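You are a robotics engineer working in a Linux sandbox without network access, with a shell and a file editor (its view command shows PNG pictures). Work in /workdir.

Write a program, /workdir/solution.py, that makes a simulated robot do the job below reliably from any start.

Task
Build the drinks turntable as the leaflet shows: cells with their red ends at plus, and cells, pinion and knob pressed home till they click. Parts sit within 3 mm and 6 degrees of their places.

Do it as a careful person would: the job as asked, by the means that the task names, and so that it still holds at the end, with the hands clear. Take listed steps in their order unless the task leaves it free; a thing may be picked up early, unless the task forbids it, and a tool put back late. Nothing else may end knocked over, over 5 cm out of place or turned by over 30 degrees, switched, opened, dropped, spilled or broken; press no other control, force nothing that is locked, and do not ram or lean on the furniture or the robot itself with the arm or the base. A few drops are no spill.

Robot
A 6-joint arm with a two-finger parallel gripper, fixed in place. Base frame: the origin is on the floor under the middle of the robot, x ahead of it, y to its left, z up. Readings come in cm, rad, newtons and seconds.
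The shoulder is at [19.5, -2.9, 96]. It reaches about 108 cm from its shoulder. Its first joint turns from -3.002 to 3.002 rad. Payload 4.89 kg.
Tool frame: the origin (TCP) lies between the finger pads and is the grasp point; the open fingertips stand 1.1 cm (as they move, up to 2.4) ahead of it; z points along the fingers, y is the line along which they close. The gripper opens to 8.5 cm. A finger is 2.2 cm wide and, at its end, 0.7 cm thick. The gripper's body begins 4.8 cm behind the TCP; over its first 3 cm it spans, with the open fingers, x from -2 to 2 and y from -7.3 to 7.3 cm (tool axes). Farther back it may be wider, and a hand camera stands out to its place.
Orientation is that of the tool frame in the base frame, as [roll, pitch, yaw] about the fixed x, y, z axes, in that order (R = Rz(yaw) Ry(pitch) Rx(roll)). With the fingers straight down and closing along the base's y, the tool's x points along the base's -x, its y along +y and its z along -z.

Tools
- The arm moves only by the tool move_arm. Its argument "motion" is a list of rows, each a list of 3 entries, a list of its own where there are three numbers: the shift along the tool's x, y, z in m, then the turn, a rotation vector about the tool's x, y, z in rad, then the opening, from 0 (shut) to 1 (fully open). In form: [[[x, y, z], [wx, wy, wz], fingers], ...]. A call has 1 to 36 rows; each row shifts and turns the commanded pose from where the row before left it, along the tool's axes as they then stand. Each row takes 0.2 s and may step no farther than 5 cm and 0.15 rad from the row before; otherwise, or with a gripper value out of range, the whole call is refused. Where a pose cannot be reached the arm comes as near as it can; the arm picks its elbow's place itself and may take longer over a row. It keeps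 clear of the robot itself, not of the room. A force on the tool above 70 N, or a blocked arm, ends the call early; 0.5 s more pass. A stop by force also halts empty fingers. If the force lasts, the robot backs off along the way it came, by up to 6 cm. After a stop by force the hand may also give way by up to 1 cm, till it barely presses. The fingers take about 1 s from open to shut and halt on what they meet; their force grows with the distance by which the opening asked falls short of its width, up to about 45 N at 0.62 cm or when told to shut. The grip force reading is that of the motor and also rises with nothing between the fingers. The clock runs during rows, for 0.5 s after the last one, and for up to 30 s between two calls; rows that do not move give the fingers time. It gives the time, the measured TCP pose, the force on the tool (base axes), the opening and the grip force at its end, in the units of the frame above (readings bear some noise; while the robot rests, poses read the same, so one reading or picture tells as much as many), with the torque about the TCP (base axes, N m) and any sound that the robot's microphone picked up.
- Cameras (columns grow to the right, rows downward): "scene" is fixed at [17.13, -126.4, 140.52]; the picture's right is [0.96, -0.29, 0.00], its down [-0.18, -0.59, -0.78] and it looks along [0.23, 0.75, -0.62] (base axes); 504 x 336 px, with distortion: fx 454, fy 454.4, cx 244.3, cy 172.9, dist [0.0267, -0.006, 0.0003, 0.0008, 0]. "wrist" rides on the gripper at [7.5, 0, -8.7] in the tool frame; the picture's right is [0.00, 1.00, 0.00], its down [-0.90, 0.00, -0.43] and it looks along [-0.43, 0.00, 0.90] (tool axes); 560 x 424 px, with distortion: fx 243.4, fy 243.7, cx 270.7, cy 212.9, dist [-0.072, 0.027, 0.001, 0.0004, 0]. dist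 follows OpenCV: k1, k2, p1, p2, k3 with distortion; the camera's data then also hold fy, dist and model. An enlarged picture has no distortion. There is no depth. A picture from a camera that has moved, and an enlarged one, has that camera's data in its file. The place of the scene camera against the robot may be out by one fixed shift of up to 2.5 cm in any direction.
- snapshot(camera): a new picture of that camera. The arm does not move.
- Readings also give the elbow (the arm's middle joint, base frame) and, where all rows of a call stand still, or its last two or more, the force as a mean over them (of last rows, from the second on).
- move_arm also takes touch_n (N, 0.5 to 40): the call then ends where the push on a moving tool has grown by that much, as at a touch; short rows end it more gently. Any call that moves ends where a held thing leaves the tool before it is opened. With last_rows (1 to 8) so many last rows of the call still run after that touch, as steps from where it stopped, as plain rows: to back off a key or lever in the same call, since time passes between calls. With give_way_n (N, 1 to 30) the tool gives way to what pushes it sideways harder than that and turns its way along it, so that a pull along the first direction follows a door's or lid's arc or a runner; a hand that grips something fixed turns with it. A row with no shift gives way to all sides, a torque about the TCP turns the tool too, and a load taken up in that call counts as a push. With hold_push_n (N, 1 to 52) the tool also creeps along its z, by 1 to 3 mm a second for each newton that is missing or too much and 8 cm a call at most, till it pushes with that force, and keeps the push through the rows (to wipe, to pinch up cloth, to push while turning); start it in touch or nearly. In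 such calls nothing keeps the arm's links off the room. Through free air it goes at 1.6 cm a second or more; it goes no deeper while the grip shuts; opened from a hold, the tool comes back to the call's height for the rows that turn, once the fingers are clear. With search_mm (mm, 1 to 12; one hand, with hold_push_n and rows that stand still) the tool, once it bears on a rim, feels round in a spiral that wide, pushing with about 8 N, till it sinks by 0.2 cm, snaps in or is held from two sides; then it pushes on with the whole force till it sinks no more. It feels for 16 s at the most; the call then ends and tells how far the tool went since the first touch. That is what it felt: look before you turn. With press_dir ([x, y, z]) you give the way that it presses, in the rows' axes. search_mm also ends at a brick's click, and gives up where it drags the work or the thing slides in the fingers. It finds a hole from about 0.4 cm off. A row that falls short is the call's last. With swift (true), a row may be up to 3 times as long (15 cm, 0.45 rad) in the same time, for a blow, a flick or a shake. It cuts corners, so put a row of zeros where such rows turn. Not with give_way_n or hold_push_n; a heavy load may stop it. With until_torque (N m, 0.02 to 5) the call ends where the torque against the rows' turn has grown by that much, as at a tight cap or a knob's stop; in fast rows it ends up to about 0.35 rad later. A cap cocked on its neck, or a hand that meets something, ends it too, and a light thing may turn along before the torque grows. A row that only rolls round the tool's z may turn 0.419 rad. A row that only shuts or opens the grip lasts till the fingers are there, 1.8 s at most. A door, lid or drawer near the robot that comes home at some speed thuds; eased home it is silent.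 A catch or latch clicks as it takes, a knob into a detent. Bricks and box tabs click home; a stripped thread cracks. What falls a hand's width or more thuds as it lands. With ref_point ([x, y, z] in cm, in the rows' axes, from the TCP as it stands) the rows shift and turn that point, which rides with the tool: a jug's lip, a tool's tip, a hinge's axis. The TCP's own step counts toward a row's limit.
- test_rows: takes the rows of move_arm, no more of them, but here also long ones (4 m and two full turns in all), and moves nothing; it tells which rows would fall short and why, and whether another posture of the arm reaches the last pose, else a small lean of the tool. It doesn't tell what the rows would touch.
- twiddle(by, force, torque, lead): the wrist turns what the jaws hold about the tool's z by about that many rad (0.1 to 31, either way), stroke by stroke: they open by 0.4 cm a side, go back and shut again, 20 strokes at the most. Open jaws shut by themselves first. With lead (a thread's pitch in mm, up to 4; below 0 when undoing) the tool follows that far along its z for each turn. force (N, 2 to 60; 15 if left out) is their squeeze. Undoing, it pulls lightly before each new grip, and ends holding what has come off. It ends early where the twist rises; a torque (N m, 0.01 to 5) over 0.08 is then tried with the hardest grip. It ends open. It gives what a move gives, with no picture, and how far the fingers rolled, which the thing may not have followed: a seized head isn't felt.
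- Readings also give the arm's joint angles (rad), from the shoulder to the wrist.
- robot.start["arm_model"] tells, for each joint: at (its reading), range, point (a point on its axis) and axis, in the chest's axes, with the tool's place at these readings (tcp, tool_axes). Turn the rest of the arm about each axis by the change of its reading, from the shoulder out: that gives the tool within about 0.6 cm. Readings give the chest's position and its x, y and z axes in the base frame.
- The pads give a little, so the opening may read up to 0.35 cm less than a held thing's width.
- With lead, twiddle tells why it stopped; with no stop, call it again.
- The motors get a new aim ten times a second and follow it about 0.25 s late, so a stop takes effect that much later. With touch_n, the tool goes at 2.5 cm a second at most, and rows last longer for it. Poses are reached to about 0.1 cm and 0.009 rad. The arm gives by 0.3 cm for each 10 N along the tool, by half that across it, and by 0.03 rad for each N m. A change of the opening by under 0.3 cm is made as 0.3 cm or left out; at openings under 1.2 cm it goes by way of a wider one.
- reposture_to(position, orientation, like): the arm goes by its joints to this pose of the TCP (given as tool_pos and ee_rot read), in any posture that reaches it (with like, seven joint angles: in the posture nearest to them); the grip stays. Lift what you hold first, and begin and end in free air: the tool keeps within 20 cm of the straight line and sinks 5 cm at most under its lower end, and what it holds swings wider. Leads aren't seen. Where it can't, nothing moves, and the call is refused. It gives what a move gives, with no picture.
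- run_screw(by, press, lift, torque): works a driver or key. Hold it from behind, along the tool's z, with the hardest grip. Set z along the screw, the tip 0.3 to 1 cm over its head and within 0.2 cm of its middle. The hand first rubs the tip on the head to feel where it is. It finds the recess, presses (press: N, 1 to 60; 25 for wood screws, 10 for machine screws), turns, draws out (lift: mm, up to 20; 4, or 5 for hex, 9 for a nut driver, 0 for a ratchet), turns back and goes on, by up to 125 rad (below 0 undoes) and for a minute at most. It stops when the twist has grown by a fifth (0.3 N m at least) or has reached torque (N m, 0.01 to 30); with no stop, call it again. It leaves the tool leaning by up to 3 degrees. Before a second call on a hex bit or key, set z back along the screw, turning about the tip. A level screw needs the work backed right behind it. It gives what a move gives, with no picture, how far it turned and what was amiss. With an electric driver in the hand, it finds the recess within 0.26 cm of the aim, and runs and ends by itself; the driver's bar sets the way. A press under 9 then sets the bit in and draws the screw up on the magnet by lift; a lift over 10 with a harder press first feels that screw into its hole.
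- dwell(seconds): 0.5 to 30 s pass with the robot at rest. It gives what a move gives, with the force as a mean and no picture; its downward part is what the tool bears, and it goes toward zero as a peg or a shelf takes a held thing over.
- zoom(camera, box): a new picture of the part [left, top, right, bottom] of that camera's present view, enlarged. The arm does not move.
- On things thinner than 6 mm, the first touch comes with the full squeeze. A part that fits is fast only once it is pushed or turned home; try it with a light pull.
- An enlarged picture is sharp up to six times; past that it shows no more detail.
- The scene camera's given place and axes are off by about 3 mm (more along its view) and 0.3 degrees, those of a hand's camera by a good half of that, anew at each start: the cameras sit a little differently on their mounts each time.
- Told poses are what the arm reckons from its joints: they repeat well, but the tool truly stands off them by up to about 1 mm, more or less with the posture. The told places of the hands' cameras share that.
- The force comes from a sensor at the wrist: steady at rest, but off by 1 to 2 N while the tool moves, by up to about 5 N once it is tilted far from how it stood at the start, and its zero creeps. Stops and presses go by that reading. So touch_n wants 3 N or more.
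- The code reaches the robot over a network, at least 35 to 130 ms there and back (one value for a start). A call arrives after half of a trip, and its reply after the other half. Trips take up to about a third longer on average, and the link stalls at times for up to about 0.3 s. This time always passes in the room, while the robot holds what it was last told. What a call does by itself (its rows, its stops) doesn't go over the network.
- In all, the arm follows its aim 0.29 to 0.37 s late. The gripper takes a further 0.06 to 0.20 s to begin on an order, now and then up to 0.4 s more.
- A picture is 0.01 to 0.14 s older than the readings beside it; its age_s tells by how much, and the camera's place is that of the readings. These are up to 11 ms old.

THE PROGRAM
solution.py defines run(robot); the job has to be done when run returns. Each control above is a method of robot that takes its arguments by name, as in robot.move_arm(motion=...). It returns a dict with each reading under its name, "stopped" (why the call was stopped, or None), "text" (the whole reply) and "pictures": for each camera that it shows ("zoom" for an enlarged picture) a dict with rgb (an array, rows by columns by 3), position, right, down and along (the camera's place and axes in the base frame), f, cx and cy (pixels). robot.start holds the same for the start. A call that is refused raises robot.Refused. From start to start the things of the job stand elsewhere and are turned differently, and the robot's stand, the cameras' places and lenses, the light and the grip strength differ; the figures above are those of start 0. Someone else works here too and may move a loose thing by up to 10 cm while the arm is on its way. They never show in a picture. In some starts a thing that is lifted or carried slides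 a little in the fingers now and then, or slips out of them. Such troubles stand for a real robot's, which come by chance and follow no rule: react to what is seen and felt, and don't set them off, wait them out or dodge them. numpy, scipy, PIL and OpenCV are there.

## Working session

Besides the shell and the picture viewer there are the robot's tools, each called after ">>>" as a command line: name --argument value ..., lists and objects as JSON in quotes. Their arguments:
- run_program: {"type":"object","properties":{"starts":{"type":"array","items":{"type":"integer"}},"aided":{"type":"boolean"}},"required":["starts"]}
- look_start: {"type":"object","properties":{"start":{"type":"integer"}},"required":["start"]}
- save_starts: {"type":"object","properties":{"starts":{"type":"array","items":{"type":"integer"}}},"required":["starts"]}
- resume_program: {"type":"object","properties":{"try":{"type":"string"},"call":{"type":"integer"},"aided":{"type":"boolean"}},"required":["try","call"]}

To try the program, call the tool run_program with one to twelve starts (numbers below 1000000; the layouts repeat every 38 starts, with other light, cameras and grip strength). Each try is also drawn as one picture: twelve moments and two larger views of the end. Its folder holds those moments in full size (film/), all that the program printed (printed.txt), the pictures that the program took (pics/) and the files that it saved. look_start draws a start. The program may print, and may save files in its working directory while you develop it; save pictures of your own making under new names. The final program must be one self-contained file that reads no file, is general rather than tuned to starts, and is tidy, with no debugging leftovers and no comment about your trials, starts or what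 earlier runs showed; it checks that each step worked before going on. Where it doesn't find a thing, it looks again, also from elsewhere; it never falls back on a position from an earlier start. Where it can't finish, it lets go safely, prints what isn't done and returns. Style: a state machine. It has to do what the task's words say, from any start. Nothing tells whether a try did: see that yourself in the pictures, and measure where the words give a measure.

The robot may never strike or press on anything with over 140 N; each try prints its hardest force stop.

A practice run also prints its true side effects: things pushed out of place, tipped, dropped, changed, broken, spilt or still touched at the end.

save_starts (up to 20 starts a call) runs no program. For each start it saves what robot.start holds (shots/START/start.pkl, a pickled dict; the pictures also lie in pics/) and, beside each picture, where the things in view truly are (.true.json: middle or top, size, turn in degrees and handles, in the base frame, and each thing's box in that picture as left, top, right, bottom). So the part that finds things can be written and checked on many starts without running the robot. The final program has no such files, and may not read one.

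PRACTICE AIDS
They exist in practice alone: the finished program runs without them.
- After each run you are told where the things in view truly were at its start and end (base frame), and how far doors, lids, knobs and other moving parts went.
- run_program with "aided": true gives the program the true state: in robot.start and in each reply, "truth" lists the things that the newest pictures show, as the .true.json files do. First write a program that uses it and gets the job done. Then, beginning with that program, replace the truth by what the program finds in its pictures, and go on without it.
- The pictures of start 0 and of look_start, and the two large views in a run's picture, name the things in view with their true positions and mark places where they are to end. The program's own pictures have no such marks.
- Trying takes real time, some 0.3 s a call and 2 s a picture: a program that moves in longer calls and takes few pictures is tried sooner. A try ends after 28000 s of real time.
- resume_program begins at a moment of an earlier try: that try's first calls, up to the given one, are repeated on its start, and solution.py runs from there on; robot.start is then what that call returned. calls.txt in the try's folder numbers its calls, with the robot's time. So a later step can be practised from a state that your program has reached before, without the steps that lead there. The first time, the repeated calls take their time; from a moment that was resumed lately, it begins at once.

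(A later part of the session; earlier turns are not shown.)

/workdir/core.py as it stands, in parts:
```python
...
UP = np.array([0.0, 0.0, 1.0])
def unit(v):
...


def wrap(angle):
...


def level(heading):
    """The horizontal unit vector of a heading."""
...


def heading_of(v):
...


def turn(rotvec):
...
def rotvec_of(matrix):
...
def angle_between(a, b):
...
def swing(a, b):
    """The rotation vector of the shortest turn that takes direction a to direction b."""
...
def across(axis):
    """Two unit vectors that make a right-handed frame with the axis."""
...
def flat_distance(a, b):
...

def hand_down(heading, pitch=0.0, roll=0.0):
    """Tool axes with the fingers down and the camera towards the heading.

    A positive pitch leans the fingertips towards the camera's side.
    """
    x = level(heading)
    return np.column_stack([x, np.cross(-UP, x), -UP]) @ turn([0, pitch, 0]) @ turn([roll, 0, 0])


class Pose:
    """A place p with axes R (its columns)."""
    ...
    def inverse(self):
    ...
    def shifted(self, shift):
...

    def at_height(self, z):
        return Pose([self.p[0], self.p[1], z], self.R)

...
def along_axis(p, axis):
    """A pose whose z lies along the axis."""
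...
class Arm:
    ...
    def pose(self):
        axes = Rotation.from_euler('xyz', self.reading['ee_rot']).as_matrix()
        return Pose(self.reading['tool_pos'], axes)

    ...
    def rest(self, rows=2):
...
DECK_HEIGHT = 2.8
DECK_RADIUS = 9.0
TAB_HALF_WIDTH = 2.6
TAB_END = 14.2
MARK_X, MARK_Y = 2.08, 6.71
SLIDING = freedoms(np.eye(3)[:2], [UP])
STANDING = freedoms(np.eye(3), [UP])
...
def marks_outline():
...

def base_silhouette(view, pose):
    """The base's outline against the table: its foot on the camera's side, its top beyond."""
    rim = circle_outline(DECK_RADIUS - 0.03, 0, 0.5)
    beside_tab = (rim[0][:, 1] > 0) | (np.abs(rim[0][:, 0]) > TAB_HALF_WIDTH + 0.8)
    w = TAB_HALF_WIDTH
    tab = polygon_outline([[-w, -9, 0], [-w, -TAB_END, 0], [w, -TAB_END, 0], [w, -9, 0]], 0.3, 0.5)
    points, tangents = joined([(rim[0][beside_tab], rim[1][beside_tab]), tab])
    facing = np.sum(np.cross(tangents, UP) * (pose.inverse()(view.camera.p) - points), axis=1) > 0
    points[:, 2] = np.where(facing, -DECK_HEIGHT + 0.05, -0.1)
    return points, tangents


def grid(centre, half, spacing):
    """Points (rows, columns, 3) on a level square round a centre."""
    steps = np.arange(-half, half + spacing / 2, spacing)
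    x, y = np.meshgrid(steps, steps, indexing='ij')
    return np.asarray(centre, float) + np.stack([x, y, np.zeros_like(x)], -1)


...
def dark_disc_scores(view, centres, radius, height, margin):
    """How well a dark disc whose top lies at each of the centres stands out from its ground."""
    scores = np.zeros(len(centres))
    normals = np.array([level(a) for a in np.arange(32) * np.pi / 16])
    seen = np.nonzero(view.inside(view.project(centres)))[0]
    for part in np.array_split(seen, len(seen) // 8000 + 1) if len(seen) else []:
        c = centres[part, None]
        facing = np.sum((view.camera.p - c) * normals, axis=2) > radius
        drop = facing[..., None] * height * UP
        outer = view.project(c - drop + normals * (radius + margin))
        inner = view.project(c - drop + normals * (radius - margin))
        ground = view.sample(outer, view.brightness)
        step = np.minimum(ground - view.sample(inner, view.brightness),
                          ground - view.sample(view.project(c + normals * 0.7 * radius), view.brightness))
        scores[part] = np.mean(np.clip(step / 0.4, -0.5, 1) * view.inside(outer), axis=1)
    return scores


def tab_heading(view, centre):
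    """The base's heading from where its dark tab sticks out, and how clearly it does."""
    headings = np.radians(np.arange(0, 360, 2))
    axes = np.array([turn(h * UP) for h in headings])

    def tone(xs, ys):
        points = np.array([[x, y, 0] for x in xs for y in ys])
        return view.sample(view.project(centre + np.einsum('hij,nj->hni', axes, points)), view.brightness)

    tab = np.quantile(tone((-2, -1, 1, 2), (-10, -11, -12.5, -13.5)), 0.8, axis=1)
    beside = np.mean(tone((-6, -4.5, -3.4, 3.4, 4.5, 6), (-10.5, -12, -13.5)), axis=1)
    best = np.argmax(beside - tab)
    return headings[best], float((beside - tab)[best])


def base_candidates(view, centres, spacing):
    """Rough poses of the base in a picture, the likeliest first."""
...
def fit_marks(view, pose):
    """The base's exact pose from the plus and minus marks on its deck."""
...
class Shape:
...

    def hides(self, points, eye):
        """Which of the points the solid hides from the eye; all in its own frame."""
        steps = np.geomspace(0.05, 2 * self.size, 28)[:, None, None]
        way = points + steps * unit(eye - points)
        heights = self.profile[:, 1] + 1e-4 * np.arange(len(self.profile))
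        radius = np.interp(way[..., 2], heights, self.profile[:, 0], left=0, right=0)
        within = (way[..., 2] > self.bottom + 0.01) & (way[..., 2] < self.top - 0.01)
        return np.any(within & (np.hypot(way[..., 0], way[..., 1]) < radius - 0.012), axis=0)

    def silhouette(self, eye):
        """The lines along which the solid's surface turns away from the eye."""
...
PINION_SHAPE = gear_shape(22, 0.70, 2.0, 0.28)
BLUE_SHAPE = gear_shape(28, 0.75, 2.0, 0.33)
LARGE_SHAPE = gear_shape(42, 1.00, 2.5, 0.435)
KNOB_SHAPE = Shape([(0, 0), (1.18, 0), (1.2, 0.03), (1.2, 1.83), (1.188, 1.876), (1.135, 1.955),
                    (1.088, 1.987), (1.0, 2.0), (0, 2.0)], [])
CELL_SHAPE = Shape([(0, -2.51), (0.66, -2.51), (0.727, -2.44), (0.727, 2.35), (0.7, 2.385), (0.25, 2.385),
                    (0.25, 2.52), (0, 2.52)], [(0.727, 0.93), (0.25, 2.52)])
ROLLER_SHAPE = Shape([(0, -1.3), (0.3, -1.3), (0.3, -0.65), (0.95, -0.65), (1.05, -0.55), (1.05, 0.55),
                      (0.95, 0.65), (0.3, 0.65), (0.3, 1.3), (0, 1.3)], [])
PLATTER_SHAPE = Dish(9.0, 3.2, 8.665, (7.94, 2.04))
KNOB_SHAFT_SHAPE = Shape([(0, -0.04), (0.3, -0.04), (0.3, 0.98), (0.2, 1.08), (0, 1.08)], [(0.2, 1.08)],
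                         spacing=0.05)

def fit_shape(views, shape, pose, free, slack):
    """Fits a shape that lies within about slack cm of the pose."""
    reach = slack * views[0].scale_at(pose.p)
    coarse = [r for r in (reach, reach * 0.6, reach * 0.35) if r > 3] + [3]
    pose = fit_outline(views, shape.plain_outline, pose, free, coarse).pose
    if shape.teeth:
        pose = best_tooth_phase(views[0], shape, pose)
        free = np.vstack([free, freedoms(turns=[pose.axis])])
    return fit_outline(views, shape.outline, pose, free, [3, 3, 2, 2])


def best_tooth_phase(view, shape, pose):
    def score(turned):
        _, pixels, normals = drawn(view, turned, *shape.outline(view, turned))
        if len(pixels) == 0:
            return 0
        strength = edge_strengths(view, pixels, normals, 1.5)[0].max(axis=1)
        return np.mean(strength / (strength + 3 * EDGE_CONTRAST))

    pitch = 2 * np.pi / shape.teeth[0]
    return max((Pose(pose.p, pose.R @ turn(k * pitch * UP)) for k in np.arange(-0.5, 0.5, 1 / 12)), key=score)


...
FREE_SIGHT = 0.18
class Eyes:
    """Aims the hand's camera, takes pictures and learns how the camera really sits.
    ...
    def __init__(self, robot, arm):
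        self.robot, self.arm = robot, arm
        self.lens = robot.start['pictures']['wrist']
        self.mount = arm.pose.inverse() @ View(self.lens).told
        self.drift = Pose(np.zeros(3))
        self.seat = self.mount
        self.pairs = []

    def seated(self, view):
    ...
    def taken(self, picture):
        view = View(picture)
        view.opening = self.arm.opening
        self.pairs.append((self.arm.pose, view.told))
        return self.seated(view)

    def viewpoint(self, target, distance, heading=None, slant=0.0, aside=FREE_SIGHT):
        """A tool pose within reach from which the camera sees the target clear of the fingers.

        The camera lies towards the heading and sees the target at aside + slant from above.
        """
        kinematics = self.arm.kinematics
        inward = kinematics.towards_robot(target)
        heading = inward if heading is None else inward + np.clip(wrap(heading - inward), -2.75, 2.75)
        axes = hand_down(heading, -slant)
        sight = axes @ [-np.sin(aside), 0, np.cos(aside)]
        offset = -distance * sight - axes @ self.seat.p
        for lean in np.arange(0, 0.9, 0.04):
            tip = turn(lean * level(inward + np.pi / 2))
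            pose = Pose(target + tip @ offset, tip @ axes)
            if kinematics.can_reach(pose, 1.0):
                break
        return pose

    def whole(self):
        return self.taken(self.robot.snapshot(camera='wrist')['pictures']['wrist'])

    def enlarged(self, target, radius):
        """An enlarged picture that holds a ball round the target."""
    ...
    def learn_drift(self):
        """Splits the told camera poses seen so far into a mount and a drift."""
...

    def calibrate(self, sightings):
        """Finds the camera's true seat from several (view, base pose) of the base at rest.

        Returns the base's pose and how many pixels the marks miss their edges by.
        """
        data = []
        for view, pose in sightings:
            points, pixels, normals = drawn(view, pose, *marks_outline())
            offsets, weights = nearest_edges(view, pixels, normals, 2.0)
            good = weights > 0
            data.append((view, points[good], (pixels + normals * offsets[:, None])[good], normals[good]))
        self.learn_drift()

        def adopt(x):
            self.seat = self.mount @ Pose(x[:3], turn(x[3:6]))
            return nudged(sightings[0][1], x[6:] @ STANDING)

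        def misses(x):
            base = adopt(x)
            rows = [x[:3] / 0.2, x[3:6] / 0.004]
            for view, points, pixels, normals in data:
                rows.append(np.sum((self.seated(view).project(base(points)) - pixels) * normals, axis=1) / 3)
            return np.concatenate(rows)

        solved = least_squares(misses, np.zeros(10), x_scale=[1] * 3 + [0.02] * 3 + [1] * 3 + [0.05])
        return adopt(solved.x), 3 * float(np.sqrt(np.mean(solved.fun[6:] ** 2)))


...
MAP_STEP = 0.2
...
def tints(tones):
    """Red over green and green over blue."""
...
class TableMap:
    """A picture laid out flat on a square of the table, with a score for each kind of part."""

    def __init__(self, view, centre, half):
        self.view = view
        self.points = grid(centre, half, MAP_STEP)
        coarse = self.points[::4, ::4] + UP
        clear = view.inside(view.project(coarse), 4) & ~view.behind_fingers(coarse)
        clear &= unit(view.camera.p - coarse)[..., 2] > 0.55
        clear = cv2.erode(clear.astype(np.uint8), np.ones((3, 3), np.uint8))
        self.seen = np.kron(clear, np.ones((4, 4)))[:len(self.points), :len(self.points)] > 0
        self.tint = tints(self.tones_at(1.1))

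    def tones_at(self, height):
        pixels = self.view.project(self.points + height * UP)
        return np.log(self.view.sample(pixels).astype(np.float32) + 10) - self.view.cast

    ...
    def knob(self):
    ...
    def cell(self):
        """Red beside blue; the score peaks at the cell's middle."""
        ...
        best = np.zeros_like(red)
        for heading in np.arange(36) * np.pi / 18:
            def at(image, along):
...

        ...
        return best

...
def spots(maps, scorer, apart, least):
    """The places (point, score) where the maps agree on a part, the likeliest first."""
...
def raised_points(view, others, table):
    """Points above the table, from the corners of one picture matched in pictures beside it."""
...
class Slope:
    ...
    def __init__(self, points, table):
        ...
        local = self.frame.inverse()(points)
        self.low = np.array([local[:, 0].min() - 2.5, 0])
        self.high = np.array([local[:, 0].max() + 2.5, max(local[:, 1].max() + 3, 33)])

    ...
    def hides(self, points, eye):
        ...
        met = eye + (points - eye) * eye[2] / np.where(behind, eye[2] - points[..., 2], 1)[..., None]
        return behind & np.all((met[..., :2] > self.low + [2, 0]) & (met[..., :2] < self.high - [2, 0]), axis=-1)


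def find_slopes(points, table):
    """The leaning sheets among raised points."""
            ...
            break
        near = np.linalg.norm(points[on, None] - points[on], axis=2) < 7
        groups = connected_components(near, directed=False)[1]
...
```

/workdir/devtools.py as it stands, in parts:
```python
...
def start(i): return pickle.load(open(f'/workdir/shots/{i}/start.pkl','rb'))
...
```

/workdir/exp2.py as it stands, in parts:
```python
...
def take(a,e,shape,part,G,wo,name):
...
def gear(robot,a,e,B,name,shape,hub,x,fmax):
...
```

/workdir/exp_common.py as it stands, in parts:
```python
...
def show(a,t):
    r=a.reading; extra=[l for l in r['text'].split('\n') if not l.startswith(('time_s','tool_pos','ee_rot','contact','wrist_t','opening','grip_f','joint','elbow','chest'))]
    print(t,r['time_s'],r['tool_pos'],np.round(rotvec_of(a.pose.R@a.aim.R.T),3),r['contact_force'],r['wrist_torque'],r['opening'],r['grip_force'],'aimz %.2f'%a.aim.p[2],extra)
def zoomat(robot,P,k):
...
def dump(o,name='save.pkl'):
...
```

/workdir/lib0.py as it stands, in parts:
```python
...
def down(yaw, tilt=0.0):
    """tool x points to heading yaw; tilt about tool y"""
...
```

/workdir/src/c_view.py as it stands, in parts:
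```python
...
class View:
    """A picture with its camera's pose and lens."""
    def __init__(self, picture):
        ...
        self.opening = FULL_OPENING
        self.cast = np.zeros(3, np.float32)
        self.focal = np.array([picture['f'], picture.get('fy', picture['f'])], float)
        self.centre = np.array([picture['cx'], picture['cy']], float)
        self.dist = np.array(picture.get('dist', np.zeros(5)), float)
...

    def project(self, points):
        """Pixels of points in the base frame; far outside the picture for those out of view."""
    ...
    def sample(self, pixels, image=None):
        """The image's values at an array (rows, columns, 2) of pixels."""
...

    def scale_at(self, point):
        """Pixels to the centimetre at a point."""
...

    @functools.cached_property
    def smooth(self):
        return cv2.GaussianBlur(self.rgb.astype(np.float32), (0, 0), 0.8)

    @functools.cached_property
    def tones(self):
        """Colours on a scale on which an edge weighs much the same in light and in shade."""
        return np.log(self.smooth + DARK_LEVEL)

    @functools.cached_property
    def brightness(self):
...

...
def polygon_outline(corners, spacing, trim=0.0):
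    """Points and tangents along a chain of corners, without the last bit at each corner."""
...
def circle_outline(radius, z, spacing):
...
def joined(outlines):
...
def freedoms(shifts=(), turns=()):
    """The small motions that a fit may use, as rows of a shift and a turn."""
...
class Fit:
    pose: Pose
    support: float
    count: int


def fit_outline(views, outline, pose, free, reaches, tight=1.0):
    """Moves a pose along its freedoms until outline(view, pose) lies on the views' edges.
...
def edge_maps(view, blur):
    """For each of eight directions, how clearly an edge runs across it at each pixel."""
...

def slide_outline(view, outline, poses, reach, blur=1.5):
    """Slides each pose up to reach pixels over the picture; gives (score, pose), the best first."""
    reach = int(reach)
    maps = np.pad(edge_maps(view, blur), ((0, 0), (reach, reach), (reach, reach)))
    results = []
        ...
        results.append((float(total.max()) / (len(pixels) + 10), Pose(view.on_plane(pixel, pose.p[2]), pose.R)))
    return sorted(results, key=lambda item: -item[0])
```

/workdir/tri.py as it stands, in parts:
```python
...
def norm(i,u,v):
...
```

>>> run_program --starts '[0]' --aided true

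```text
start 0: the program ran to its end; ended at 2 s after 23 calls; force stops 0; side effects: none; picture: runs/018_start0/film.png
truly, at the start (base frame, cm): turntable base middle [50.9, -58.7, 76.4], turned -87.0 degrees; large gear middle [32.5, -43.5, 75.2], turned -51.0 degrees; blue gear middle [28.0, -56.3, 75.0], turned -25.0 degrees; orange roller middle [42.3, -42.7, 75.5], turned 178.0 degrees; orange roller middle [47.8, -42.9, 75.5], turned -2.0 degrees; orange roller middle [53.5, -43.2, 75.5], turned 178.0 degrees; orange roller middle [59.1, -43.4, 75.5], turned 178.0 degrees; turntable platter middle [47.1, -83.2, 75.6], turned 177.0 degrees; brass pinion middle [34.7, -55.2, 75.0], turned -37.0 degrees; speed knob middle [30.2, -63.3, 75.0], turned 110.0 degrees; battery cell middle [41.1, -37.8, 75.2], turned 175.0 degrees; battery cell middle [50.3, -35.5, 75.2], turned 4.0 degrees
truly, at the end (base frame, cm): turntable base middle [50.9, -58.7, 76.4], turned -87.0 degrees; large gear middle [32.5, -43.5, 75.2], turned -51.0 degrees; blue gear middle [28.0, -56.3, 75.0], turned -25.0 degrees; orange roller middle [42.3, -42.7, 75.5], turned 178.0 degrees; orange roller middle [47.8, -42.9, 75.5], turned -2.0 degrees; orange roller middle [53.5, -43.2, 75.5], turned 178.0 degrees; orange roller middle [59.1, -43.4, 75.5], turned 178.0 degrees; turntable platter middle [47.1, -83.2, 75.6], turned 177.0 degrees; brass pinion middle [34.7, -55.2, 75.0], turned -37.0 degrees; speed knob middle [30.2, -63.3, 75.0], turned 110.0 degrees; battery cell middle [41.1, -37.8, 75.2], turned 175.0 degrees; battery cell middle [50.3, -35.5, 75.2], turned 4.0 degrees
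ilt': 0, 'foot_top_z': [74.0, 76.0]}, {'name': 'orange roller', 'centre': [42.3, -42.7, 75.5], 'size': [2.1, 2.1, 2.6], 'yaw': 178.0, 'tilt': 90, 'foot_top_z': [74.4, 76.7]}, {'name': 'orange roller', 'centre': [47.8, -42.9, 75.5], 'size': [2.1, 2.1, 2.6], 'yaw': -2.0, 'tilt': 90, 'foot_top_z': [74.4, 76.7]}, {'name': 'orange roller', 'centre': [53.5, -43.2, 75.5], 'size': [2.1, 2.1, 2.6], 'yaw': 178.0, 'tilt': 90, 'foot_top_z': [74.4, 76.7]}, {'name': 'orange roller', 'centre': [59.1, -43.4, 75.5], 'size': [2.1, 2.1, 2.6], 'yaw': 178.0, 'tilt': 90, 'foot_top_z': [74.4, 76.7]}, {'name': 'turntable platter', 'centre': [47.1, -83.2, 75.6], 'size': [18.0, 18.0, 3.2], 'yaw': 177.0, 'tilt': 0, 'foot_top_z': [74.0, 77.2]}, {'name': 'brass pinion', 'centre': [34.7, -55.2, 75.0], 'size': [2.1, 2.1, 2.0], 'yaw': -37.0, 'tilt': 0, 'foot_top_z': [74.0, 76.0]}, {'name': 'speed knob', 'centre': [30.2, -63.3, 75.0], 'size': [2.4, 2.4, 2.0], 'yaw': 110.0, 'tilt': 0, 'foot_top_z': [74.0, 76.0]}, {'name': 'battery cell', 'centre': [41.1, -37.8, 75.2], 'size': [5.0, 1.4, 1.5], 'yaw': 175.0, 'tilt': 11, 'foot_top_z': [74.4, 76.1]}, {'name': 'battery cell', 'centre': [50.3, -35.5, 75.2], 'size': [5.0, 1.4, 1.5], 'yaw': 4.0, 'tilt': 11, 'foot_top_z': [74.4, 76.1]}], 'pictures': {}}
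86 0 44 34.9 every row is in reach
86 0 40 31.1 every row is in reach
86 0 36 27.4 every row is in reach
86 0 32 23.8 every row is in reach
86 0 28 20.3 every row is in reach
86 0 24 17.3 every row is in reach
108 0 44 48.2 every row is in reach
108 0 40 45.6 every row is in reach
108 0 36 43.1 every row is in reach
108 0 32 40.9 every row is in reach
108 0 28 39.0 every row is in reach
108 0 24 37.5 every row is in reach
86 -0.4 44 24.7 every row is in reach
86 -0.4 40 20.8 every row is in reach
86 -0.4 36 17.0 every row is in reach
86 -0.4 32 13.4 would fall short: row 6 (row 6: the arm would meet the robot's body; short by 1.5 cm and 0.07 rad; no clear po
86 -0.4 28 10.3 would fall short: row 6 (row 6: the arm would meet the robot's body; short by 4.4 cm and 0.175 rad; no clear p
86 -0.4 24 8.5 would fall short: row 6 (row 6: the arm would meet the robot's body; short by 6.9 cm and 0.279 rad; no clear p
90 79.2 every row is in reach
92 81.2 every row is in reach
93 82.3 would fall short: row 5 (row 5: joint 3 at its end (1 is at the shoulder); short by 0.6 cm and 0.017 rad; no c
94 83.3 would fall short: row 5 (row 5: joint 3 at its end (1 is at the shoulder); short by 2.1 cm and 0.07 rad; no cl
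```

```bash
cd /workdir && cp -r src src_v0 && cat > src/head.py <<'P'
"""Builds the drinks turntable in the leaflet's order: cells, gears, rollers, platter, knob.

The hand's camera finds the base and the parts and fits their outlines. Each part is measured
again in the fingers, lowered into its seat by feel, pressed till it clicks where it has to,
and checked by sight before the next one. Builder, at the end, is the state machine.
"""
import enum
import functools
import itertools
from dataclasses import dataclass

import cv2
import numpy as np
from scipy.optimize import least_squares
from scipy.sparse.csgraph import connected_components
from scipy.spatial.transform import Rotation


class Setback(Exception):
    """A step did not work out. The message tells what was seen or felt."""
P
python3 - <<'P'
s=open('/workdir/src/a_geometry.py').read()
s=s.replace('''    def at_height(self, z):''','''    def turned(self, rotvec, pivot):
        rotation = turn(rotvec)
        return Pose(pivot + rotation @ (self.p - pivot), rotation @ self.R)

    def towards(self, other, share):
        return Pose(self.p + share * (other.p - self.p), self.R @ turn(share * rotvec_of(self.R.T @ other.R)))

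    def angle_to(self, other):
        return float(np.linalg.norm(rotvec_of(self.R.T @ other.R)))

    def at_height(self, z):''')
s=s.replace('''def hand_down(heading, pitch=0.0, roll=0.0):''','''def headings(count):
    return np.arange(count) * 2 * np.pi / count


def hand_down(heading, pitch=0.0):''').replace(" @ turn([0, pitch, 0]) @ turn([roll, 0, 0])"," @ turn([0, pitch, 0])")
open('/workdir/src/a_geometry.py','w').write(s)
P
cat > src/b_arm.py <<'P'
# ---------------------------------------------------------------- the arm

FULL_OPENING = 8.5
FINGER_HALF_WIDTH = 1.1
LEAST_STRETCH = 23.0


def tip_reach(opening):
    """How far the fingertips stand ahead of the TCP at this opening."""
    return float(np.interp(opening, [0, 1.2, 2.4, 3.5, 5.0, 7.0, 8.5],
                           [2.41, 2.44, 2.39, 2.30, 2.09, 1.63, 1.08]))


def hand_boxes(opening):
    """The low and the high corners, in tool axes, of boxes round the gripper and its fingers."""
    tip, gap = tip_reach(opening), opening / 2
    boxes = [([-3.8, -7.3, -16], [3.8, 7.3, -7.8]), ([-2, -7.3, -7.8], [2, 7.3, -4.8])]
    for x, inner, outer, front, back in ((FINGER_HALF_WIDTH + 0.03, -0.01, 0.8, 0.03, -3.9),
                                         (0.8, 0.7, 1.7, -0.9, -3.9), (2, 0.3, 3.2, -3.7, -7.4)):
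        for side in (1, -1):
            y = sorted([side * (gap + inner), side * (gap + outer)])
            boxes.append(([-x, y[0], tip + back], [x, y[1], tip + front]))
    return np.array(boxes, float)


class Kinematics:
    """Tells which tool poses the arm can take with its wrist pointing down."""

    def __init__(self, start):
        model = start['arm_model']
        point, axis = np.array(model['point']), np.array(model['axis'])
        tool_z = np.array(model['tool_axes'][2])

        def in_plane(v):
            return np.linalg.norm(v - axis[1] * (v @ axis[1]))

        self.origin = point[0] + start['chest position']
        self.span = in_plane(point[3] - point[1]) + in_plane(point[4] - point[3])
        self.side = (point[5] - point[0]) @ axis[1]
        self.wrist = abs((point[6] - point[5]) @ axis[5])
        self.hand = (np.array(model['tcp']) - point[5]) @ tool_z
        self.roll_limit = model['range'][6][1]

    def solve(self, pose):
        """The arm's stretch (cm), the heading of its plane and the last joint's angle."""
        centre = pose.p - self.hand * pose.axis - self.origin
        radius = max(np.hypot(*centre[:2]), self.side + 1)
        plane = heading_of(centre) - np.arcsin(self.side / radius)
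        normal = level(plane + np.pi / 2)
        inward = unit(np.cross(normal, pose.axis))
        stretch = np.linalg.norm(centre + self.wrist * inward - self.side * normal)
        x = pose.R[:, 0]
        roll = np.arctan2(np.cross(inward, x) @ pose.axis, inward @ x)
        return stretch, plane, roll

    def can_reach(self, pose, spare=1.0):
        stretch, _, roll = self.solve(pose)
        return LEAST_STRETCH + spare < stretch < self.span - spare and abs(roll) < self.roll_limit - spare / 4

    def towards_robot(self, point):
        """The heading at which the last joint stands in the middle of its range."""
        return self.solve(Pose(point, hand_down(0)))[1] + np.pi

    def leaned(self, pose, pivot, spare):
        """The pose, leaned about the pivot just enough for the arm to stretch to it."""
        stretch, plane, _ = self.solve(pose)
        axis = level(plane + np.pi / 2) * (1 if stretch < self.span / 2 else -1)
        for lean in np.arange(0, 0.9, 0.01):
            tried = pose.turned(lean * axis, pivot)
            if LEAST_STRETCH + spare < self.solve(tried)[0] < self.span - spare:
                break
        return tried

    def split(self, pose):
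        """A tool's axes as a lean and a heading that is unwrapped like the last joint."""
        lean = swing(-UP, pose.axis)
        heading = heading_of(turn(-lean) @ pose.R[:, 0])
        _, plane, roll = self.solve(pose)
        middle = plane + np.pi - roll
        return lean, middle + wrap(heading - middle)

    def line(self, start, goal, step=4.0):
        """Poses on the straight line from start to goal that the arm can take."""
        lean0, heading0 = self.split(start)
        lean1, heading1 = self.split(goal)
        angle = abs(heading1 - heading0) + np.linalg.norm(lean1 - lean0)
        count = int(np.ceil(max(np.linalg.norm(goal.p - start.p), 30 * angle, 1e-6) / step))
        poses = [Pose(start.p + t * (goal.p - start.p),
                      turn(lean0 + t * (lean1 - lean0)) @ hand_down(heading0 + t * (heading1 - heading0)))
                 for t in np.arange(1, count + 1) / count]
        return [self.leaned(pose, pose.p, 0.5) for pose in poses]


class Arm:
    """Moves the tool to poses in the base frame and keeps the latest readings.

    aim is the pose that the robot was last told to take, width the opening asked of it.
    """

    def __init__(self, robot):
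        self.robot = robot
        self.kinematics = Kinematics(robot.start)
        self.reading = robot.start
        self.aim = self.pose
        self.width = FULL_OPENING
        self.clicks = 0

    @property
    def pose(self):
        axes = Rotation.from_euler('xyz', self.reading['ee_rot']).as_matrix()
        return Pose(self.reading['tool_pos'], axes)

    @property
    def force(self):
        return np.array(self.reading['contact_force'], float)

    @property
    def opening(self):
        return self.reading['opening']

    def follow(self, poses, touch=None):
        """Sends the poses as rows. With touch (N), tells whether the tool met something."""
        if not all(self.kinematics.can_reach(pose, 0.1) for pose in poses):
            raise Setback('the way leads out of the arm\'s reach')
        way = [self.aim]
        for pose in poses:
            last = way[-1]
            count = 1 + int(max(np.linalg.norm(pose.p - last.p) / 4.9, last.angle_to(pose) / 0.145))
            way += [last.towards(pose, k / count) for k in range(1, count + 1)]
        fingers = float(np.clip(self.width / FULL_OPENING, 0, 1))
        for first in range(0, len(way) - 1, 36):
            part = way[first:first + 37]
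            steps = [a.inverse() @ b for a, b in zip(part, part[1:])]
            rows = [[(s.p / 100).tolist(), rotvec_of(s.R).tolist(), fingers] for s in steps]
            self.reading = self.robot.move_arm(motion=rows, **({'touch_n': touch} if touch else {}))
            self.aim = part[-1]
            self.clicks += sum(line.startswith('heard') and ('snap' in line or 'click' in line)
                               for line in self.reading['text'].splitlines())
            give = 1 + 0.07 * np.linalg.norm(self.force)
            astray = np.linalg.norm(self.pose.p - self.aim.p) > give or self.pose.angle_to(self.aim) > 0.05 * give
            if self.reading['stopped'] or astray:
                self.aim = self.pose
                if touch and self.reading['stopped']:
                    return True
                raise Setback(self.reading['stopped'] or 'the arm fell short of its aim')
        return False

    def move(self, *goals, step=4.0):
        """Moves through free air and comes to rest."""
        poses = [self.aim]
        for goal in goals:
            poses += self.kinematics.line(poses[-1], goal, step)
        self.follow(poses[1:] + [poses[-1]] * 2)
        self.aim = self.aim.towards(self.pose, 0.3)

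    def rise(self, height, step=1.5):
        self.move(self.aim.shifted(height * UP), step=step)

    def nudge(self, shift, spin=(0, 0, 0)):
        self.follow([Pose(self.aim.p + shift, turn(spin) @ self.aim.R)] * 2)

    def close_in(self, goal, start, stop):
        """Comes down from start to stop cm over the goal, steering out what the joints lag by."""
        count = 4
        for height in np.linspace(start, stop, count):
            miss = goal.p + height * UP - self.pose.p
            self.nudge(miss * [0.8, 0.8, 1], 0.5 * rotvec_of(goal.R @ self.pose.R.T))

    def feel_down(self, depth, touch=4.0):
        """Goes down slowly by depth or till the tool meets something; tells whether it did."""
        count = int(depth / 0.22) + 1
        return self.follow([self.aim.shifted(-depth * k / count * UP) for k in range(1, count + 1)], touch)

    def set_fingers(self, width):
        self.width = width
        self.follow([self.aim] * 2)
P
python3 - <<'P'
import re
s=open('/workdir/src/c_view.py').read()
s=s.replace('''    def scale_at(self, point):''','''    def shrunk(self, factor):
        small = copy.copy(self)
        for cached in ('smooth', 'tones', 'brightness'):
            vars(small).pop(cached, None)
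        small.rgb = cv2.resize(self.rgb, None, fx=1 / factor, fy=1 / factor, interpolation=cv2.INTER_AREA)
        small.focal, small.centre = self.focal / factor, (self.centre + 0.5) / factor - 0.5
        small.size = np.array(small.rgb.shape[1::-1])
        return small

    def colours(self, points):
        """The colours at an array (rows, columns, 3) of points: logarithms, without the cast."""
        return np.log(self.sample(self.project(points)).astype(np.float32) + 10) - self.cast

    def scale_at(self, point):''')
s=s.replace('''def slide_outline(view, outline, poses, reach, blur=1.5):
    """Slides each pose up to reach pixels over the picture; gives (score, pose), the best first."""
    reach = int(reach)
    maps = np.pad(edge_maps(view, blur), ((0, 0), (reach, reach), (reach, reach)))''','''def slide_outline(view, outline, poses, slack):
    """Slides each pose up to slack cm sideways till its outline meets edges; the best come first."""
    view = view.shrunk(max(1.0, view.scale_at(poses[0].p) / 20))
    reach = int(slack * view.scale_at(poses[0].p)) + 1
    maps = np.pad(edge_maps(view, 1.2), ((0, 0), (reach, reach), (reach, reach)))''')
s=s.replace("    return sorted(results, key=lambda item: -item[0])","    return [pose for _, pose in sorted(results, key=lambda item: -item[0])]")
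s=s.replace("    support: float\n    count: int\n","    support: float\n    count: int\n")
open('/workdir/src/c_view.py','w').write(s)
s=open('/workdir/src/head.py').read().replace("import enum\n","import copy\nimport enum\n"); open('/workdir/src/head.py','w').write(s)

s=open('/workdir/src/d_base.py').read()
s=s.replace('''SLIDING = freedoms''','''KNOB_SEAT = np.array([0, -12.0, 0])
SHIFTING = freedoms(np.eye(3)[:2])
SLIDING = freedoms''')
a=s.index("def base_silhouette"); b=s.index("def grid(")
s=s[:a]+'''def silhouette(view, pose, points, tangents):
    """Edges of the base against the table: its foot on the camera's side, its top beyond."""
    facing = np.sum(np.cross(tangents, UP) * (pose.inverse()(view.camera.p) - points), axis=1) > 0
    return points + np.where(facing, -DECK_HEIGHT + 0.05, -0.1)[:, None] * UP, tangents


def tab_silhouette(view, pose):
    w = TAB_HALF_WIDTH
    corners = [[-w, -9.5, 0], [-w, -TAB_END, 0], [w, -TAB_END, 0], [w, -9.5, 0]]
    return silhouette(view, pose, *polygon_outline(corners, 0.2, 0.5))


def base_silhouette(view, pose):
    points, tangents = circle_outline(DECK_RADIUS - 0.03, 0, 0.5)
    beside_tab = (points[:, 1] > 0) | (np.abs(points[:, 0]) > TAB_HALF_WIDTH + 0.8)
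    return joined([silhouette(view, pose, points[beside_tab], tangents[beside_tab]), tab_silhouette(view, pose)])


@functools.cache
def base_points():
    """Points on the tops of the deck, the tab and all that stands on them."""
    def top(x0, x1, y0, y1, z, spacing=0.3):
        x, y = np.meshgrid(*(np.linspace(a, b, int((b - a) / spacing) + 2) for a, b in ((x0, x1), (y0, y1))))
        return np.column_stack([x.ravel(), y.ravel(), np.full(x.size, z)])

    deck = top(-9, 9, -9, 9, 0, 0.7)
    tops = [deck[np.hypot(deck[:, 0], deck[:, 1]) < DECK_RADIUS],
            top(-TAB_HALF_WIDTH, TAB_HALF_WIDTH, -TAB_END, -8.5, 0, 0.7)]
    holder = np.vstack([top(1.6, 2.2, 3.65, 5.75, 1.1), top(2.6, 2.8, 4.2, 5.2, 1.65)])
    tops += [holder * [x, y, 1] for x in (1, -1) for y in (1, -1)]
    fork = np.vstack([top(5.67, 6.02, -0.73, 0.73, 2.07), top(7.56, 7.91, -0.73, 0.73, 2.07)])
    tops += [fork @ turn((heading + np.pi / 4) * UP).T for heading in headings(4)]
    shafts = ((0, 0, 0.39, 1.92), (3.5, 0, 0.3, 1.4), (6, 0, 0.25, 1.18), (0, -12, 0.3, 1.08))
    return np.vstack(tops + [top(x - r, x + r, y - r, y + r, z) for x, y, r, z in shafts])


'''+s[b:]
s=s.replace('''    headings = np.radians(np.arange(0, 360, 2))
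    axes = np.array([turn(h * UP) for h in headings])''','''    axes = np.array([turn(heading * UP) for heading in headings(180)])''').replace("return headings[best]","return headings(180)[best]")
s=s.replace("for a in np.arange(32) * np.pi / 16]","for a in headings(32)]")
s+='''

def fit_tab(view, pose):
    """The base's pose from the outline of its tab, for when the platter hides the marks."""
    tab = pose(KNOB_SEAT)
    guesses = [pose.turned(spin * UP, tab) for spin in np.arange(-0.15, 0.16, 0.03)]
    pose = slide_outline(view, tab_silhouette, guesses, 1.5)[0]
    scale = view.scale_at(tab)
    return fit_outline([view], tab_silhouette, pose, SLIDING, [0.2 * scale, 0.12 * scale, 4, 4], 0.06 * scale)
'''
open('/workdir/src/d_base.py','w').write(s)

s=open('/workdir/src/e_shapes.py').read()
s=s.replace('''    def hides(self, points, eye):''','''    @functools.cached_property
    def points(self):
        """Points on the solid's surface."""
        spacing = 4 * self.spacing
        corners = np.insert(self.profile, 1, 0, axis=1)
        rings = np.vstack([polygon_outline(corners, spacing)[0], corners])
        rims = [(self.radius, 0, self.teeth[3])] if self.teeth else []
        return np.vstack([circle_outline(r, z, spacing)[0] for r, _, z in [*rings, *rims]])

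    def hides(self, points, eye):''')
a=s.index("def fit_shape"); b=s.index("def best_tooth_phase")
s=s[:a]+'''def fit_shape(views, shape, pose, free, slack):
    """Fits a shape that lies within about slack cm of the pose."""
    scale = views[-1].scale_at(pose.p)
    tight = max(1.0, scale * (0.015 if len(views) == 1 else 0.04))
    fine = max(3, 1.5 * tight)
    coarse = [r for r in slack * scale * np.array([1, 0.6, 0.35]) if r > fine] + [fine]
    pose = fit_outline(views, shape.plain_outline, pose, free, coarse).pose
    if shape.teeth:
        pose = best_tooth_phase(views[-1], shape, pose)
        free = np.vstack([free, freedoms(turns=[pose.axis])])
    return fit_outline(views, shape.outline, pose, free, [fine] * 3 + [max(2, 1.3 * tight)], tight)


'''+s[b:]
open('/workdir/src/e_shapes.py','w').write(s)

s=open('/workdir/src/f_eyes.py').read()
a=s.index("    def viewpoint"); b=s.index("    def whole")
s=s[:a]+'''    def viewpoint(self, target, distance, swivel=0.0, slant=0.0, aside=FREE_SIGHT):
        """A tool pose within reach from which the camera sees the target clear of the fingers.

        The camera lies swivel rad round from the robot's side and looks down at aside + slant.
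        """
        kinematics = self.arm.kinematics
        axes = hand_down(kinematics.towards_robot(target) + swivel, -slant)
        sight = axes @ [-np.sin(aside), 0, np.cos(aside)]
        return kinematics.leaned(Pose(target - distance * sight - axes @ self.seat.p, axes), target, 1.2)

'''+s[b:]
s=s.replace("        self.pairs = []\n","        self.cast = np.zeros(3, np.float32)\n        self.pairs = []\n")
s=s.replace("        view.opening = self.arm.opening\n","        view.opening, view.cast = self.arm.opening, self.cast\n")
s=s.replace('''    def calibrate(self, sightings):''','''    def learn_cast(self, view, base):
        """Takes the base's deck for grey."""
        deck = np.median((view.colours(base(grid([0, 0, 0], 5, 0.5))) + view.cast).reshape(-1, 3), axis=0)
        self.cast = deck - deck.mean()

    def calibrate(self, sightings):''')
s=s.replace("        self.learn_drift()\n","        self.learn_drift()\n        self.learn_cast(*sightings[0])\n")
open('/workdir/src/f_eyes.py','w').write(s)

s=open('/workdir/src/g_finder.py').read()
s=s.replace('''    def __init__(self, view, centre, half):''','''    def __init__(self, view, centre, half, slopes):''')
s=s.replace('''        clear = cv2.erode''','''        for slope in slopes:
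            clear &= ~slope.hides(coarse, view.camera.p)
        clear = cv2.erode''')
s=s.replace('''        pixels = self.view.project(self.points + height * UP)
        return np.log(self.view.sample(pixels).astype(np.float32) + 10) - self.view.cast''','''        return self.view.colours(self.points + height * UP)''')
s=s.replace("np.arange(36) * np.pi / 18","headings(36)")
s+='''

def redness_ahead(view, pose):
    """Above zero where a cell at this pose shows red at its front end and blue at its back."""
    steps = np.linspace(1.2, 2.1, 5)[:, None] * pose.axis
    beside = np.linspace(-0.4, 0.4, 5)[:, None, None] * np.cross(pose.axis, unit(view.camera.p - pose.p))
    front, back = (tints(view.colours(pose.p + side * steps + beside))[..., 0] for side in (1, -1))
    return min(front.mean(), -back.mean())
'''
open('/workdir/src/g_finder.py','w').write(s)

s=open('/workdir/src/h_room.py').read()
s=s.replace("min() - 2.5, 0]","min() - 3.5, 0]").replace("max() + 2.5,","max() + 3.5,").replace(">= 40",">= 30").replace("< 40","< 30").replace("axis=2) < 7","axis=2) < 12")
s=s.replace("self.low + [2, 0]","self.low + [3.5, 0]").replace("self.high - [2, 0]","self.high - [3.5, 0]")
s+='''

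CAMERA_AND_WRIST = np.array([[[3, -3, -15], [11, 3, -7]], [[-5, -5, -32], [5, 5, -16]]], float)


def with_margin(points, margin):
    return np.column_stack([points, np.full(len(points), margin)])


def clearance(things, tool, opening, load=None):
    """The least gap between the hand and things (x, y, z, margin).

    load: the shape of what the hand holds and its pose in the hand, if that counts too.
    """
    things = things[np.hypot(*(things[:, :2] - tool.p[:2]).T) < 24]
    if len(things) == 0:
        return np.inf
    points = tool.inverse()(things[:, :3])
    boxes = np.vstack([hand_boxes(opening), CAMERA_AND_WRIST])
    gaps = np.maximum(boxes[:, :1] - points, points - boxes[:, 1:]).max(axis=2).min(axis=0)
    if load:
        shape, held = load
        x, y, z = held.inverse()(points).T
        gaps = np.minimum(gaps, np.max([np.hypot(x, y) - shape.radius, shape.bottom - z, z - shape.top], axis=0))
    return float(np.min(gaps - things[:, 3]))
'''
open('/workdir/src/h_room.py','w').write(s)
P
cat > src/i_parts.py <<'P'
# ---------------------------------------------------------------- the kinds of part and their seats

LEANS = (0, 0.1, -0.1, 0.2, -0.2)


@dataclass(eq=False)
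class Kind:
    """A kind of part.

    width: its thickness between the fingers. tips: where on it the fingertips go.
    entry: how far above its seat it first meets the base. catch: from how far above
    its seat it may need a push. clicks: whether it has to be pressed home.
    """

    name: str
    shape: Shape
    scorer: object
    width: float
    tips: float
    entry: float
    catch: float = 0.3
    clicks: bool = False
    pace = 4.0

    def holds(self, opening):
        return self.width - min(0.45, 0.6 * self.width) < opening < self.width + 0.3

    def tool_at(self, tips, axes):
        return Pose(tips - axes[:, 2] * tip_reach(self.width), axes)

    def aligned(self, axes, held, seat):
        """The tool pose, with axes near the given ones, that puts the held part in the seat."""
        axis = axes @ held.axis
        axes = turn(swing(axis, seat.axis * np.sign(axis @ seat.axis))) @ axes
        return Pose(seat.p - axes @ held.p, axes)

    def held_by(self, grasp, part):
        """The part's pose in the hand once the fingers have shut."""
        return grasp.inverse() @ part

    def right_way_round(self, view, pose):
        return True


class Standing(Kind):
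    """Stands on its foot and goes onto an upright shaft."""

    def guesses(self, ground):
        return [Pose(ground)]

    def grasps(self, part):
        for heading, pitch in itertools.product(headings(24), LEANS):
            tips = part.p + part.axis * (self.tips + FINGER_HALF_WIDTH * abs(pitch))
            yield self.tool_at(tips, turn(swing(UP, part.axis)) @ hand_down(heading, pitch))

    def places(self, held, seat):
        return [self.aligned(hand_down(heading), held, seat) for heading in headings(24)]


class Rimmed(Standing):
    """A wide dish that is pinched by its rim, with one fingertip down on its floor."""

    pace = 1.5

    def grasps(self, part):
        radius = self.shape.radius - self.width / 2
        for heading, side, lean in itertools.product(headings(36), (1, -1), np.arange(0, 0.2, 0.03)):
            axes = turn(swing(UP, part.axis) + lean * level(heading + np.pi / 2)) @ hand_down(heading + side * np.pi / 2)
            yield self.tool_at(part.p + turn(swing(UP, part.axis)) @ (radius * level(heading) + self.tips * UP), axes)

    def held_by(self, grasp, part):
        tips = grasp([0, 0, tip_reach(self.width)])
        return grasp.inverse() @ part.turned(swing(part.axis, -grasp.axis), tips)


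class Lying(Kind):
    """Lies on its side and is pinched across its middle."""

    offsets = (0, 0.35, -0.35)
    directions = (1, -1)

    def guesses(self, ground):
        centre = ground + (self.shape.radius + 0.3) * UP
        return [along_axis(centre, level(heading)) for heading in headings(48)[:48 // len(self.directions)]]

    def grasps(self, part):
        for side, roll, pitch, offset in itertools.product((1, -1), LEANS, LEANS, self.offsets):
            x = side * part.axis
            axes = hand_down(heading_of(x), np.arcsin(x[2])) @ turn([roll, 0, 0]) @ turn([0, pitch, 0])
            yield self.tool_at(part.p + offset * part.axis + self.tips * axes[:, 2], axes)

    def places(self, held, seat):
        side = np.sign(held.axis[0])
        return [self.aligned(hand_down(heading_of(side * direction * seat.axis)), held, seat)
                .turned(roll * seat.axis, seat.p) for direction in self.directions for roll in LEANS]


class Polarised(Lying):
    """A cell, which goes in only one way round."""

    offsets = (0,)
    directions = (1,)

    def right_way_round(self, view, pose):
        return redness_ahead(view, pose) > 0.05


CELL = Polarised('cell', CELL_SHAPE, TableMap.cell, width=1.45, tips=0.45, entry=1.35, catch=0.85, clicks=True)
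PINION = Standing('brass pinion', PINION_SHAPE, TableMap.pinion, width=1.4, tips=1.0, entry=1.2, catch=0.45,
                  clicks=True)
BLUE_GEAR = Standing('blue gear', BLUE_SHAPE, TableMap.blue_gear, width=1.5, tips=1.0, entry=1.4)
LARGE_GEAR = Standing('large gear', LARGE_SHAPE, TableMap.large_gear, width=2.0, tips=1.1, entry=1.95)
ROLLER = Lying('roller', ROLLER_SHAPE, TableMap.roller, width=2.1, tips=0.55, entry=1.55)
PLATTER = Rimmed('platter', PLATTER_SHAPE, TableMap.platter, width=0.34, tips=2.0, entry=2.4, catch=1.0)
KNOB = Standing('knob', KNOB_SHAPE, TableMap.knob, width=2.4, tips=0.6, entry=1.1, catch=0.45, clicks=True)
KINDS = (CELL, PINION, BLUE_GEAR, LARGE_GEAR, ROLLER, PLATTER, KNOB)


@dataclass(eq=False)
class Step:
    """One part to be fitted. The seat, and the pose in which it was seen there, are in the base's frame."""

    kind: Kind
    seat: Pose
    clicked: bool = False
    seen: Pose = None
    setbacks: int = 0


def leaflet_steps():
    return ([Step(CELL, along_axis([0, y, 1.05], [1, 0, 0])) for y in (4.7, -4.7)]
            + [Step(PINION, Pose([6.0, 0, 0])), Step(BLUE_GEAR, Pose([3.5, 0, 0])), Step(LARGE_GEAR, Pose([0, 0, 0]))]
            + [Step(ROLLER, along_axis(6.8 * level(h) + 1.6 * UP, level(h))) for h in headings(4) + np.pi / 4]
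            + [Step(PLATTER, Pose([0, 0, 0.5])), Step(KNOB, Pose(KNOB_SEAT))])


@dataclass(eq=False)
class Spot:
    """Where a loose part seems to lie, and how surely."""

    kind: Kind
    pose: Pose
    score: float


def loose_parts(maps, kinds):
    found = []
    for kind in kinds:
        for ground, score in spots(maps, kind.scorer, max(2.2, kind.shape.radius), 0.25):
            guesses = kind.guesses(ground)
            if kind is CELL:
                guesses.sort(key=lambda pose: -sum(max(redness_ahead(m.view, pose), 0) for m in maps))
            found.append(Spot(kind, guesses[0], score))
    return found


def meshing_turn(gear, pose, mate, mate_pose):
    """The least turn about the upright that brings a gear's teeth between those of its mate."""
    line = heading_of(pose.p - mate_pose.p)
    phase = (mate_pose.heading - line) * mate.teeth[0] + (pose.heading - line - np.pi) * gear.teeth[0]
    return wrap(np.pi - phase) / gear.teeth[0]
P
cat > src/j_builder.py <<'P'
# ---------------------------------------------------------------- the job

USUAL_TABLE_HEIGHT = 74.0
SEARCH_RADIUS = 46.0
CARRY_HEIGHT = 6.0
GOOD_FIT = 0.55
FEELING_FORCE = 6.0
FIRM_FORCE = 14.0
GRIPPED_FORCE = 25.0
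PRESSING_FORCE = 55.0
SEAT_TOLERANCE = 0.25
TILT_TOLERANCE = np.radians(5)
MOST_SETBACKS = 8


class State(enum.Enum):
    FIND_BASE = enum.auto()
    CALIBRATE = enum.auto()
    SURVEY = enum.auto()
    FIND_PART = enum.auto()
    GRASP = enum.auto()
    CARRY = enum.auto()
    INSERT = enum.auto()
    CHECK = enum.auto()
    PRESS = enum.auto()
    RECOVER = enum.auto()
    SET_DOWN = enum.auto()
    FINISH = enum.auto()
    DONE = enum.auto()


class Builder:
    """The state machine. Each state is a method that returns the next state or raises a Setback."""

    def __init__(self, robot):
        self.robot = robot
        self.arm = Arm(robot)
        self.kinematics = self.arm.kinematics
        self.eyes = Eyes(robot, self.arm)
        self.steps = leaflet_steps()
        self.calibrated = False
        self.base = None
        self.slopes = None
        self.fixtures = np.zeros((0, 4))
        self.loose = []
        self.target = None
        self.target_view = None
        self.held = None
        self.picked_at = None

    def run(self):
        state = State.FIND_BASE
        while state is not State.DONE:
            try:
                state = getattr(self, state.name.lower())()
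            except (Setback, self.robot.Refused) as trouble:
                print(f'{self.kind.name}, {state.name.lower().replace("_", " ")}: {trouble}')
                self.step.setbacks += 1
                hopeless = state is State.FINISH or self.step.setbacks > MOST_SETBACKS + 3
                state = State.DONE if hopeless else State.RECOVER
        missing = [step.kind.name for step in self.steps if step.seen is None]
        print('Not fitted: ' + ', '.join(missing) if missing else 'The turntable is built.')

    # ------------------------------------------------------------ what is known

    @property
    def step(self):
        return next((step for step in self.steps if step.seen is None), self.steps[-1])

    @property
    def kind(self):
        return self.step.kind

    @property
    def seat(self):
        return self.base @ self.step.seat

    @property
    def table(self):
        return USUAL_TABLE_HEIGHT if self.base is None else self.base.p[2] - DECK_HEIGHT

    def things(self):
        """All that the hand should keep clear of, but for the part that it is after."""
        things = [self.fixtures]
        if self.base is not None:
            things.append(with_margin(self.base(base_points()), 0))
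        things += [with_margin((self.base @ step.seat)(step.kind.shape.points), 0)
                   for step in self.steps if step.seen is not None]
        things += [with_margin(spot.pose(spot.kind.shape.points), 0.15)
                   for spot in self.loose if spot.score > 0.55 and spot is not self.target]
        return np.vstack(things)

    def on_base(self, point, margin=0.0):
        x, y, _ = self.base.inverse()(point)
        on_tab = abs(x) < TAB_HALF_WIDTH + margin and -TAB_END - margin < y < 0
        return on_tab or np.hypot(x, y) < DECK_RADIUS + margin

    # ------------------------------------------------------------ moving and looking

    def travel(self, goal):
        """Goes up, across and down to the goal, as high as it takes to keep clear."""
        arm, things = self.arm, self.things()
        load = self.held and (self.kind.shape, self.held)
        opening = arm.opening if load else max(arm.opening, arm.width)
        hang = tip_reach(opening)
        if load:
            hang = max(hang, self.held(self.kind.shape.points)[:, 2].max())
        lowest = max(arm.aim.p[2], goal.p[2], self.table + CARRY_HEIGHT + hang)
        for z in lowest + np.arange(0, 30, 1.5):
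            way = self.kinematics.line(arm.aim.at_height(z), goal.at_height(z), 3)
            if all(clearance(things, pose, opening, load) > 0.8 for pose in way):
                break
        arm.move(arm.aim.at_height(z), goal.at_height(z), goal, step=self.kind.pace if load else 4)

    def look_from(self, target, distance, swivel=0.0, slant=0.0, aside=FREE_SIGHT):
        """Brings the camera to see the target, from the asked side or the nearest one with room."""
        things = self.things()
        if self.held is None:
            self.arm.width = FULL_OPENING
        for farther, round_by in itertools.product((0, 5, 10, 20), (0, 0.7, -0.7, 1.4, -1.4)):
            pose = self.eyes.viewpoint(target, distance + farther, swivel + round_by, slant, aside)
            if self.kinematics.can_reach(pose) and clearance(things, pose, FULL_OPENING) > 1.5:
                return self.travel(pose)
        raise Setback('there is no room to look from')

    def sight_marks(self, swivel=0.0, slant=0.0):
        """Looks at the deck and renews the base's pose. Gives the view, or None without the marks."""
        self.look_from(self.base.p, 23, swivel, slant)
        view = self.eyes.enlarged(self.base.p, 7.8)
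        fit = fit_marks(view, self.base)
        if fit.support < 0.6 or fit.count < 50:
            return None
        self.base = fit.pose
        return view

    def sight_tab(self):
        """Renews the base's pose from its tab. Tells whether it was seen."""
        tab = self.base(KNOB_SEAT)
        self.look_from(tab, 24, aside=0.05)
        fit = fit_tab(self.eyes.enlarged(tab, 4.5), self.base)
        if fit.support > 0.6:
            self.base = fit.pose
        return fit.support > 0.6

    def sight_base(self):
        may_be_covered = self.kind in (PLATTER, KNOB)
        return bool(self.kind is not KNOB and self.sight_marks()) or (may_be_covered and self.sight_tab())

    def base_guesses(self):
        """Places to look for the base: where it was, where the scene camera sees it, then all round."""
        if self.base is not None:
            yield self.base.p
        origin = self.kinematics.origin * [1, 1, 0] + (self.table + DECK_HEIGHT) * UP
        centres = grid(origin, 110, 1.0).reshape(-1, 3)
        centres = centres[np.abs(np.linalg.norm(centres - origin, axis=1) - 70) < 35]
        scene = View(self.robot.snapshot(camera='scene')['pictures']['scene'])
        yield from (pose.p for pose in base_candidates(scene, centres, 1.0)[:3])
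        middle = heading_of(np.array(self.robot.start['tool_pos']) - origin)
        for offset in (0, 0.3, 0.6, 0.9, 1.2, 0.45, -0.3, -0.6, -0.9, -1.2):
            yield origin + 75 * level(middle + offset)

    def update_loose(self, views, centre, half):
        """Renews the loose parts known in a square of the table, or of the deck, from pictures of it."""
        maps = [TableMap(view, centre, half, self.slopes) for view in views]
        wanted = {step.kind for step in self.steps if step.seen is None}
        on_deck = centre[2] > self.table + 1

        def in_sight(spot):
            i, j = np.round((spot.pose.p - centre + half)[:2] / MAP_STEP).astype(int)
            border = spot.kind.shape.size / MAP_STEP
            if not border < min(i, j) <= max(i, j) < len(maps[0].seen) - border:
                return False
            return self.on_base(spot.pose.p) == on_deck and any(m.seen[i, j] for m in maps)

        def fitted(spot):
            return any(flat_distance(self.base(step.seat.p), spot.pose.p) < step.kind.shape.size * 0.8
                       for step in self.steps if step.seen is not None and step.kind is spot.kind)

        found = loose_parts(maps, [kind for kind in KINDS if kind in wanted])
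        self.loose = ([spot for spot in self.loose if not in_sight(spot)]
                      + [spot for spot in found if in_sight(spot) and not fitted(spot)])

    def candidates(self):
        def merit(spot):
            return spot.score - 0.03 * max(0.0, flat_distance(spot.pose.p, self.base.p) - 34)

        return sorted((spot for spot in self.loose if spot.kind is self.kind and merit(spot) > 0.2),
                      key=merit, reverse=True)

    def identify(self, spot):
        """Looks closely at a spot. Gives the fit of the wanted part there, or None."""
        kind, shape = self.kind, self.kind.shape
        ground = spot.pose.at_height(self.base.p[2] if self.on_base(spot.pose.p) else self.table).p
        view = self.eyes.enlarged(spot.pose(shape.middle), shape.size + 1.3)
        guesses = [pose for pose in kind.guesses(ground) if kind.right_way_round(view, pose)]
        fits = []
        for pose in slide_outline(view, shape.plain_outline, guesses, 1.0)[:3] if guesses else []:
            spin = [UP] if isinstance(kind, Lying) else []
            fits.append(fit_shape([view], shape, pose, freedoms(np.eye(3), spin), 0.25))
        fit = max(fits, key=lambda fit: fit.support, default=None)
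        log('identify', kind.name, spot.pose.p.round(1), round(spot.score, 2), fit and (fit.pose.p.round(2), round(fit.support, 2), fit.count))
        keep('identify', kind.name, view, fit and fit.pose)
        if fit is None or fit.support < GOOD_FIT or not kind.right_way_round(view, fit.pose):
            return None
        self.target_view = view
        return fit

    def measure_in_hand(self):
        """Renews the part's pose in the fingers, in which it may have slid."""
        shape = self.kind.shape
        expected = self.arm.pose @ self.held
        view = self.eyes.whole() if self.kind is PLATTER else self.eyes.enlarged(expected(shape.middle), shape.size + 0.6)
        expected = view.tool @ self.held
        x, y, z = view.tool.R.T
        if self.kind is PLATTER:
            fit = fit_shape([view], shape, expected, freedoms(np.eye(3), [x, y]), 0.8)
        else:
            fit = fit_shape([view], shape, expected, freedoms(np.eye(3)), 0.15)
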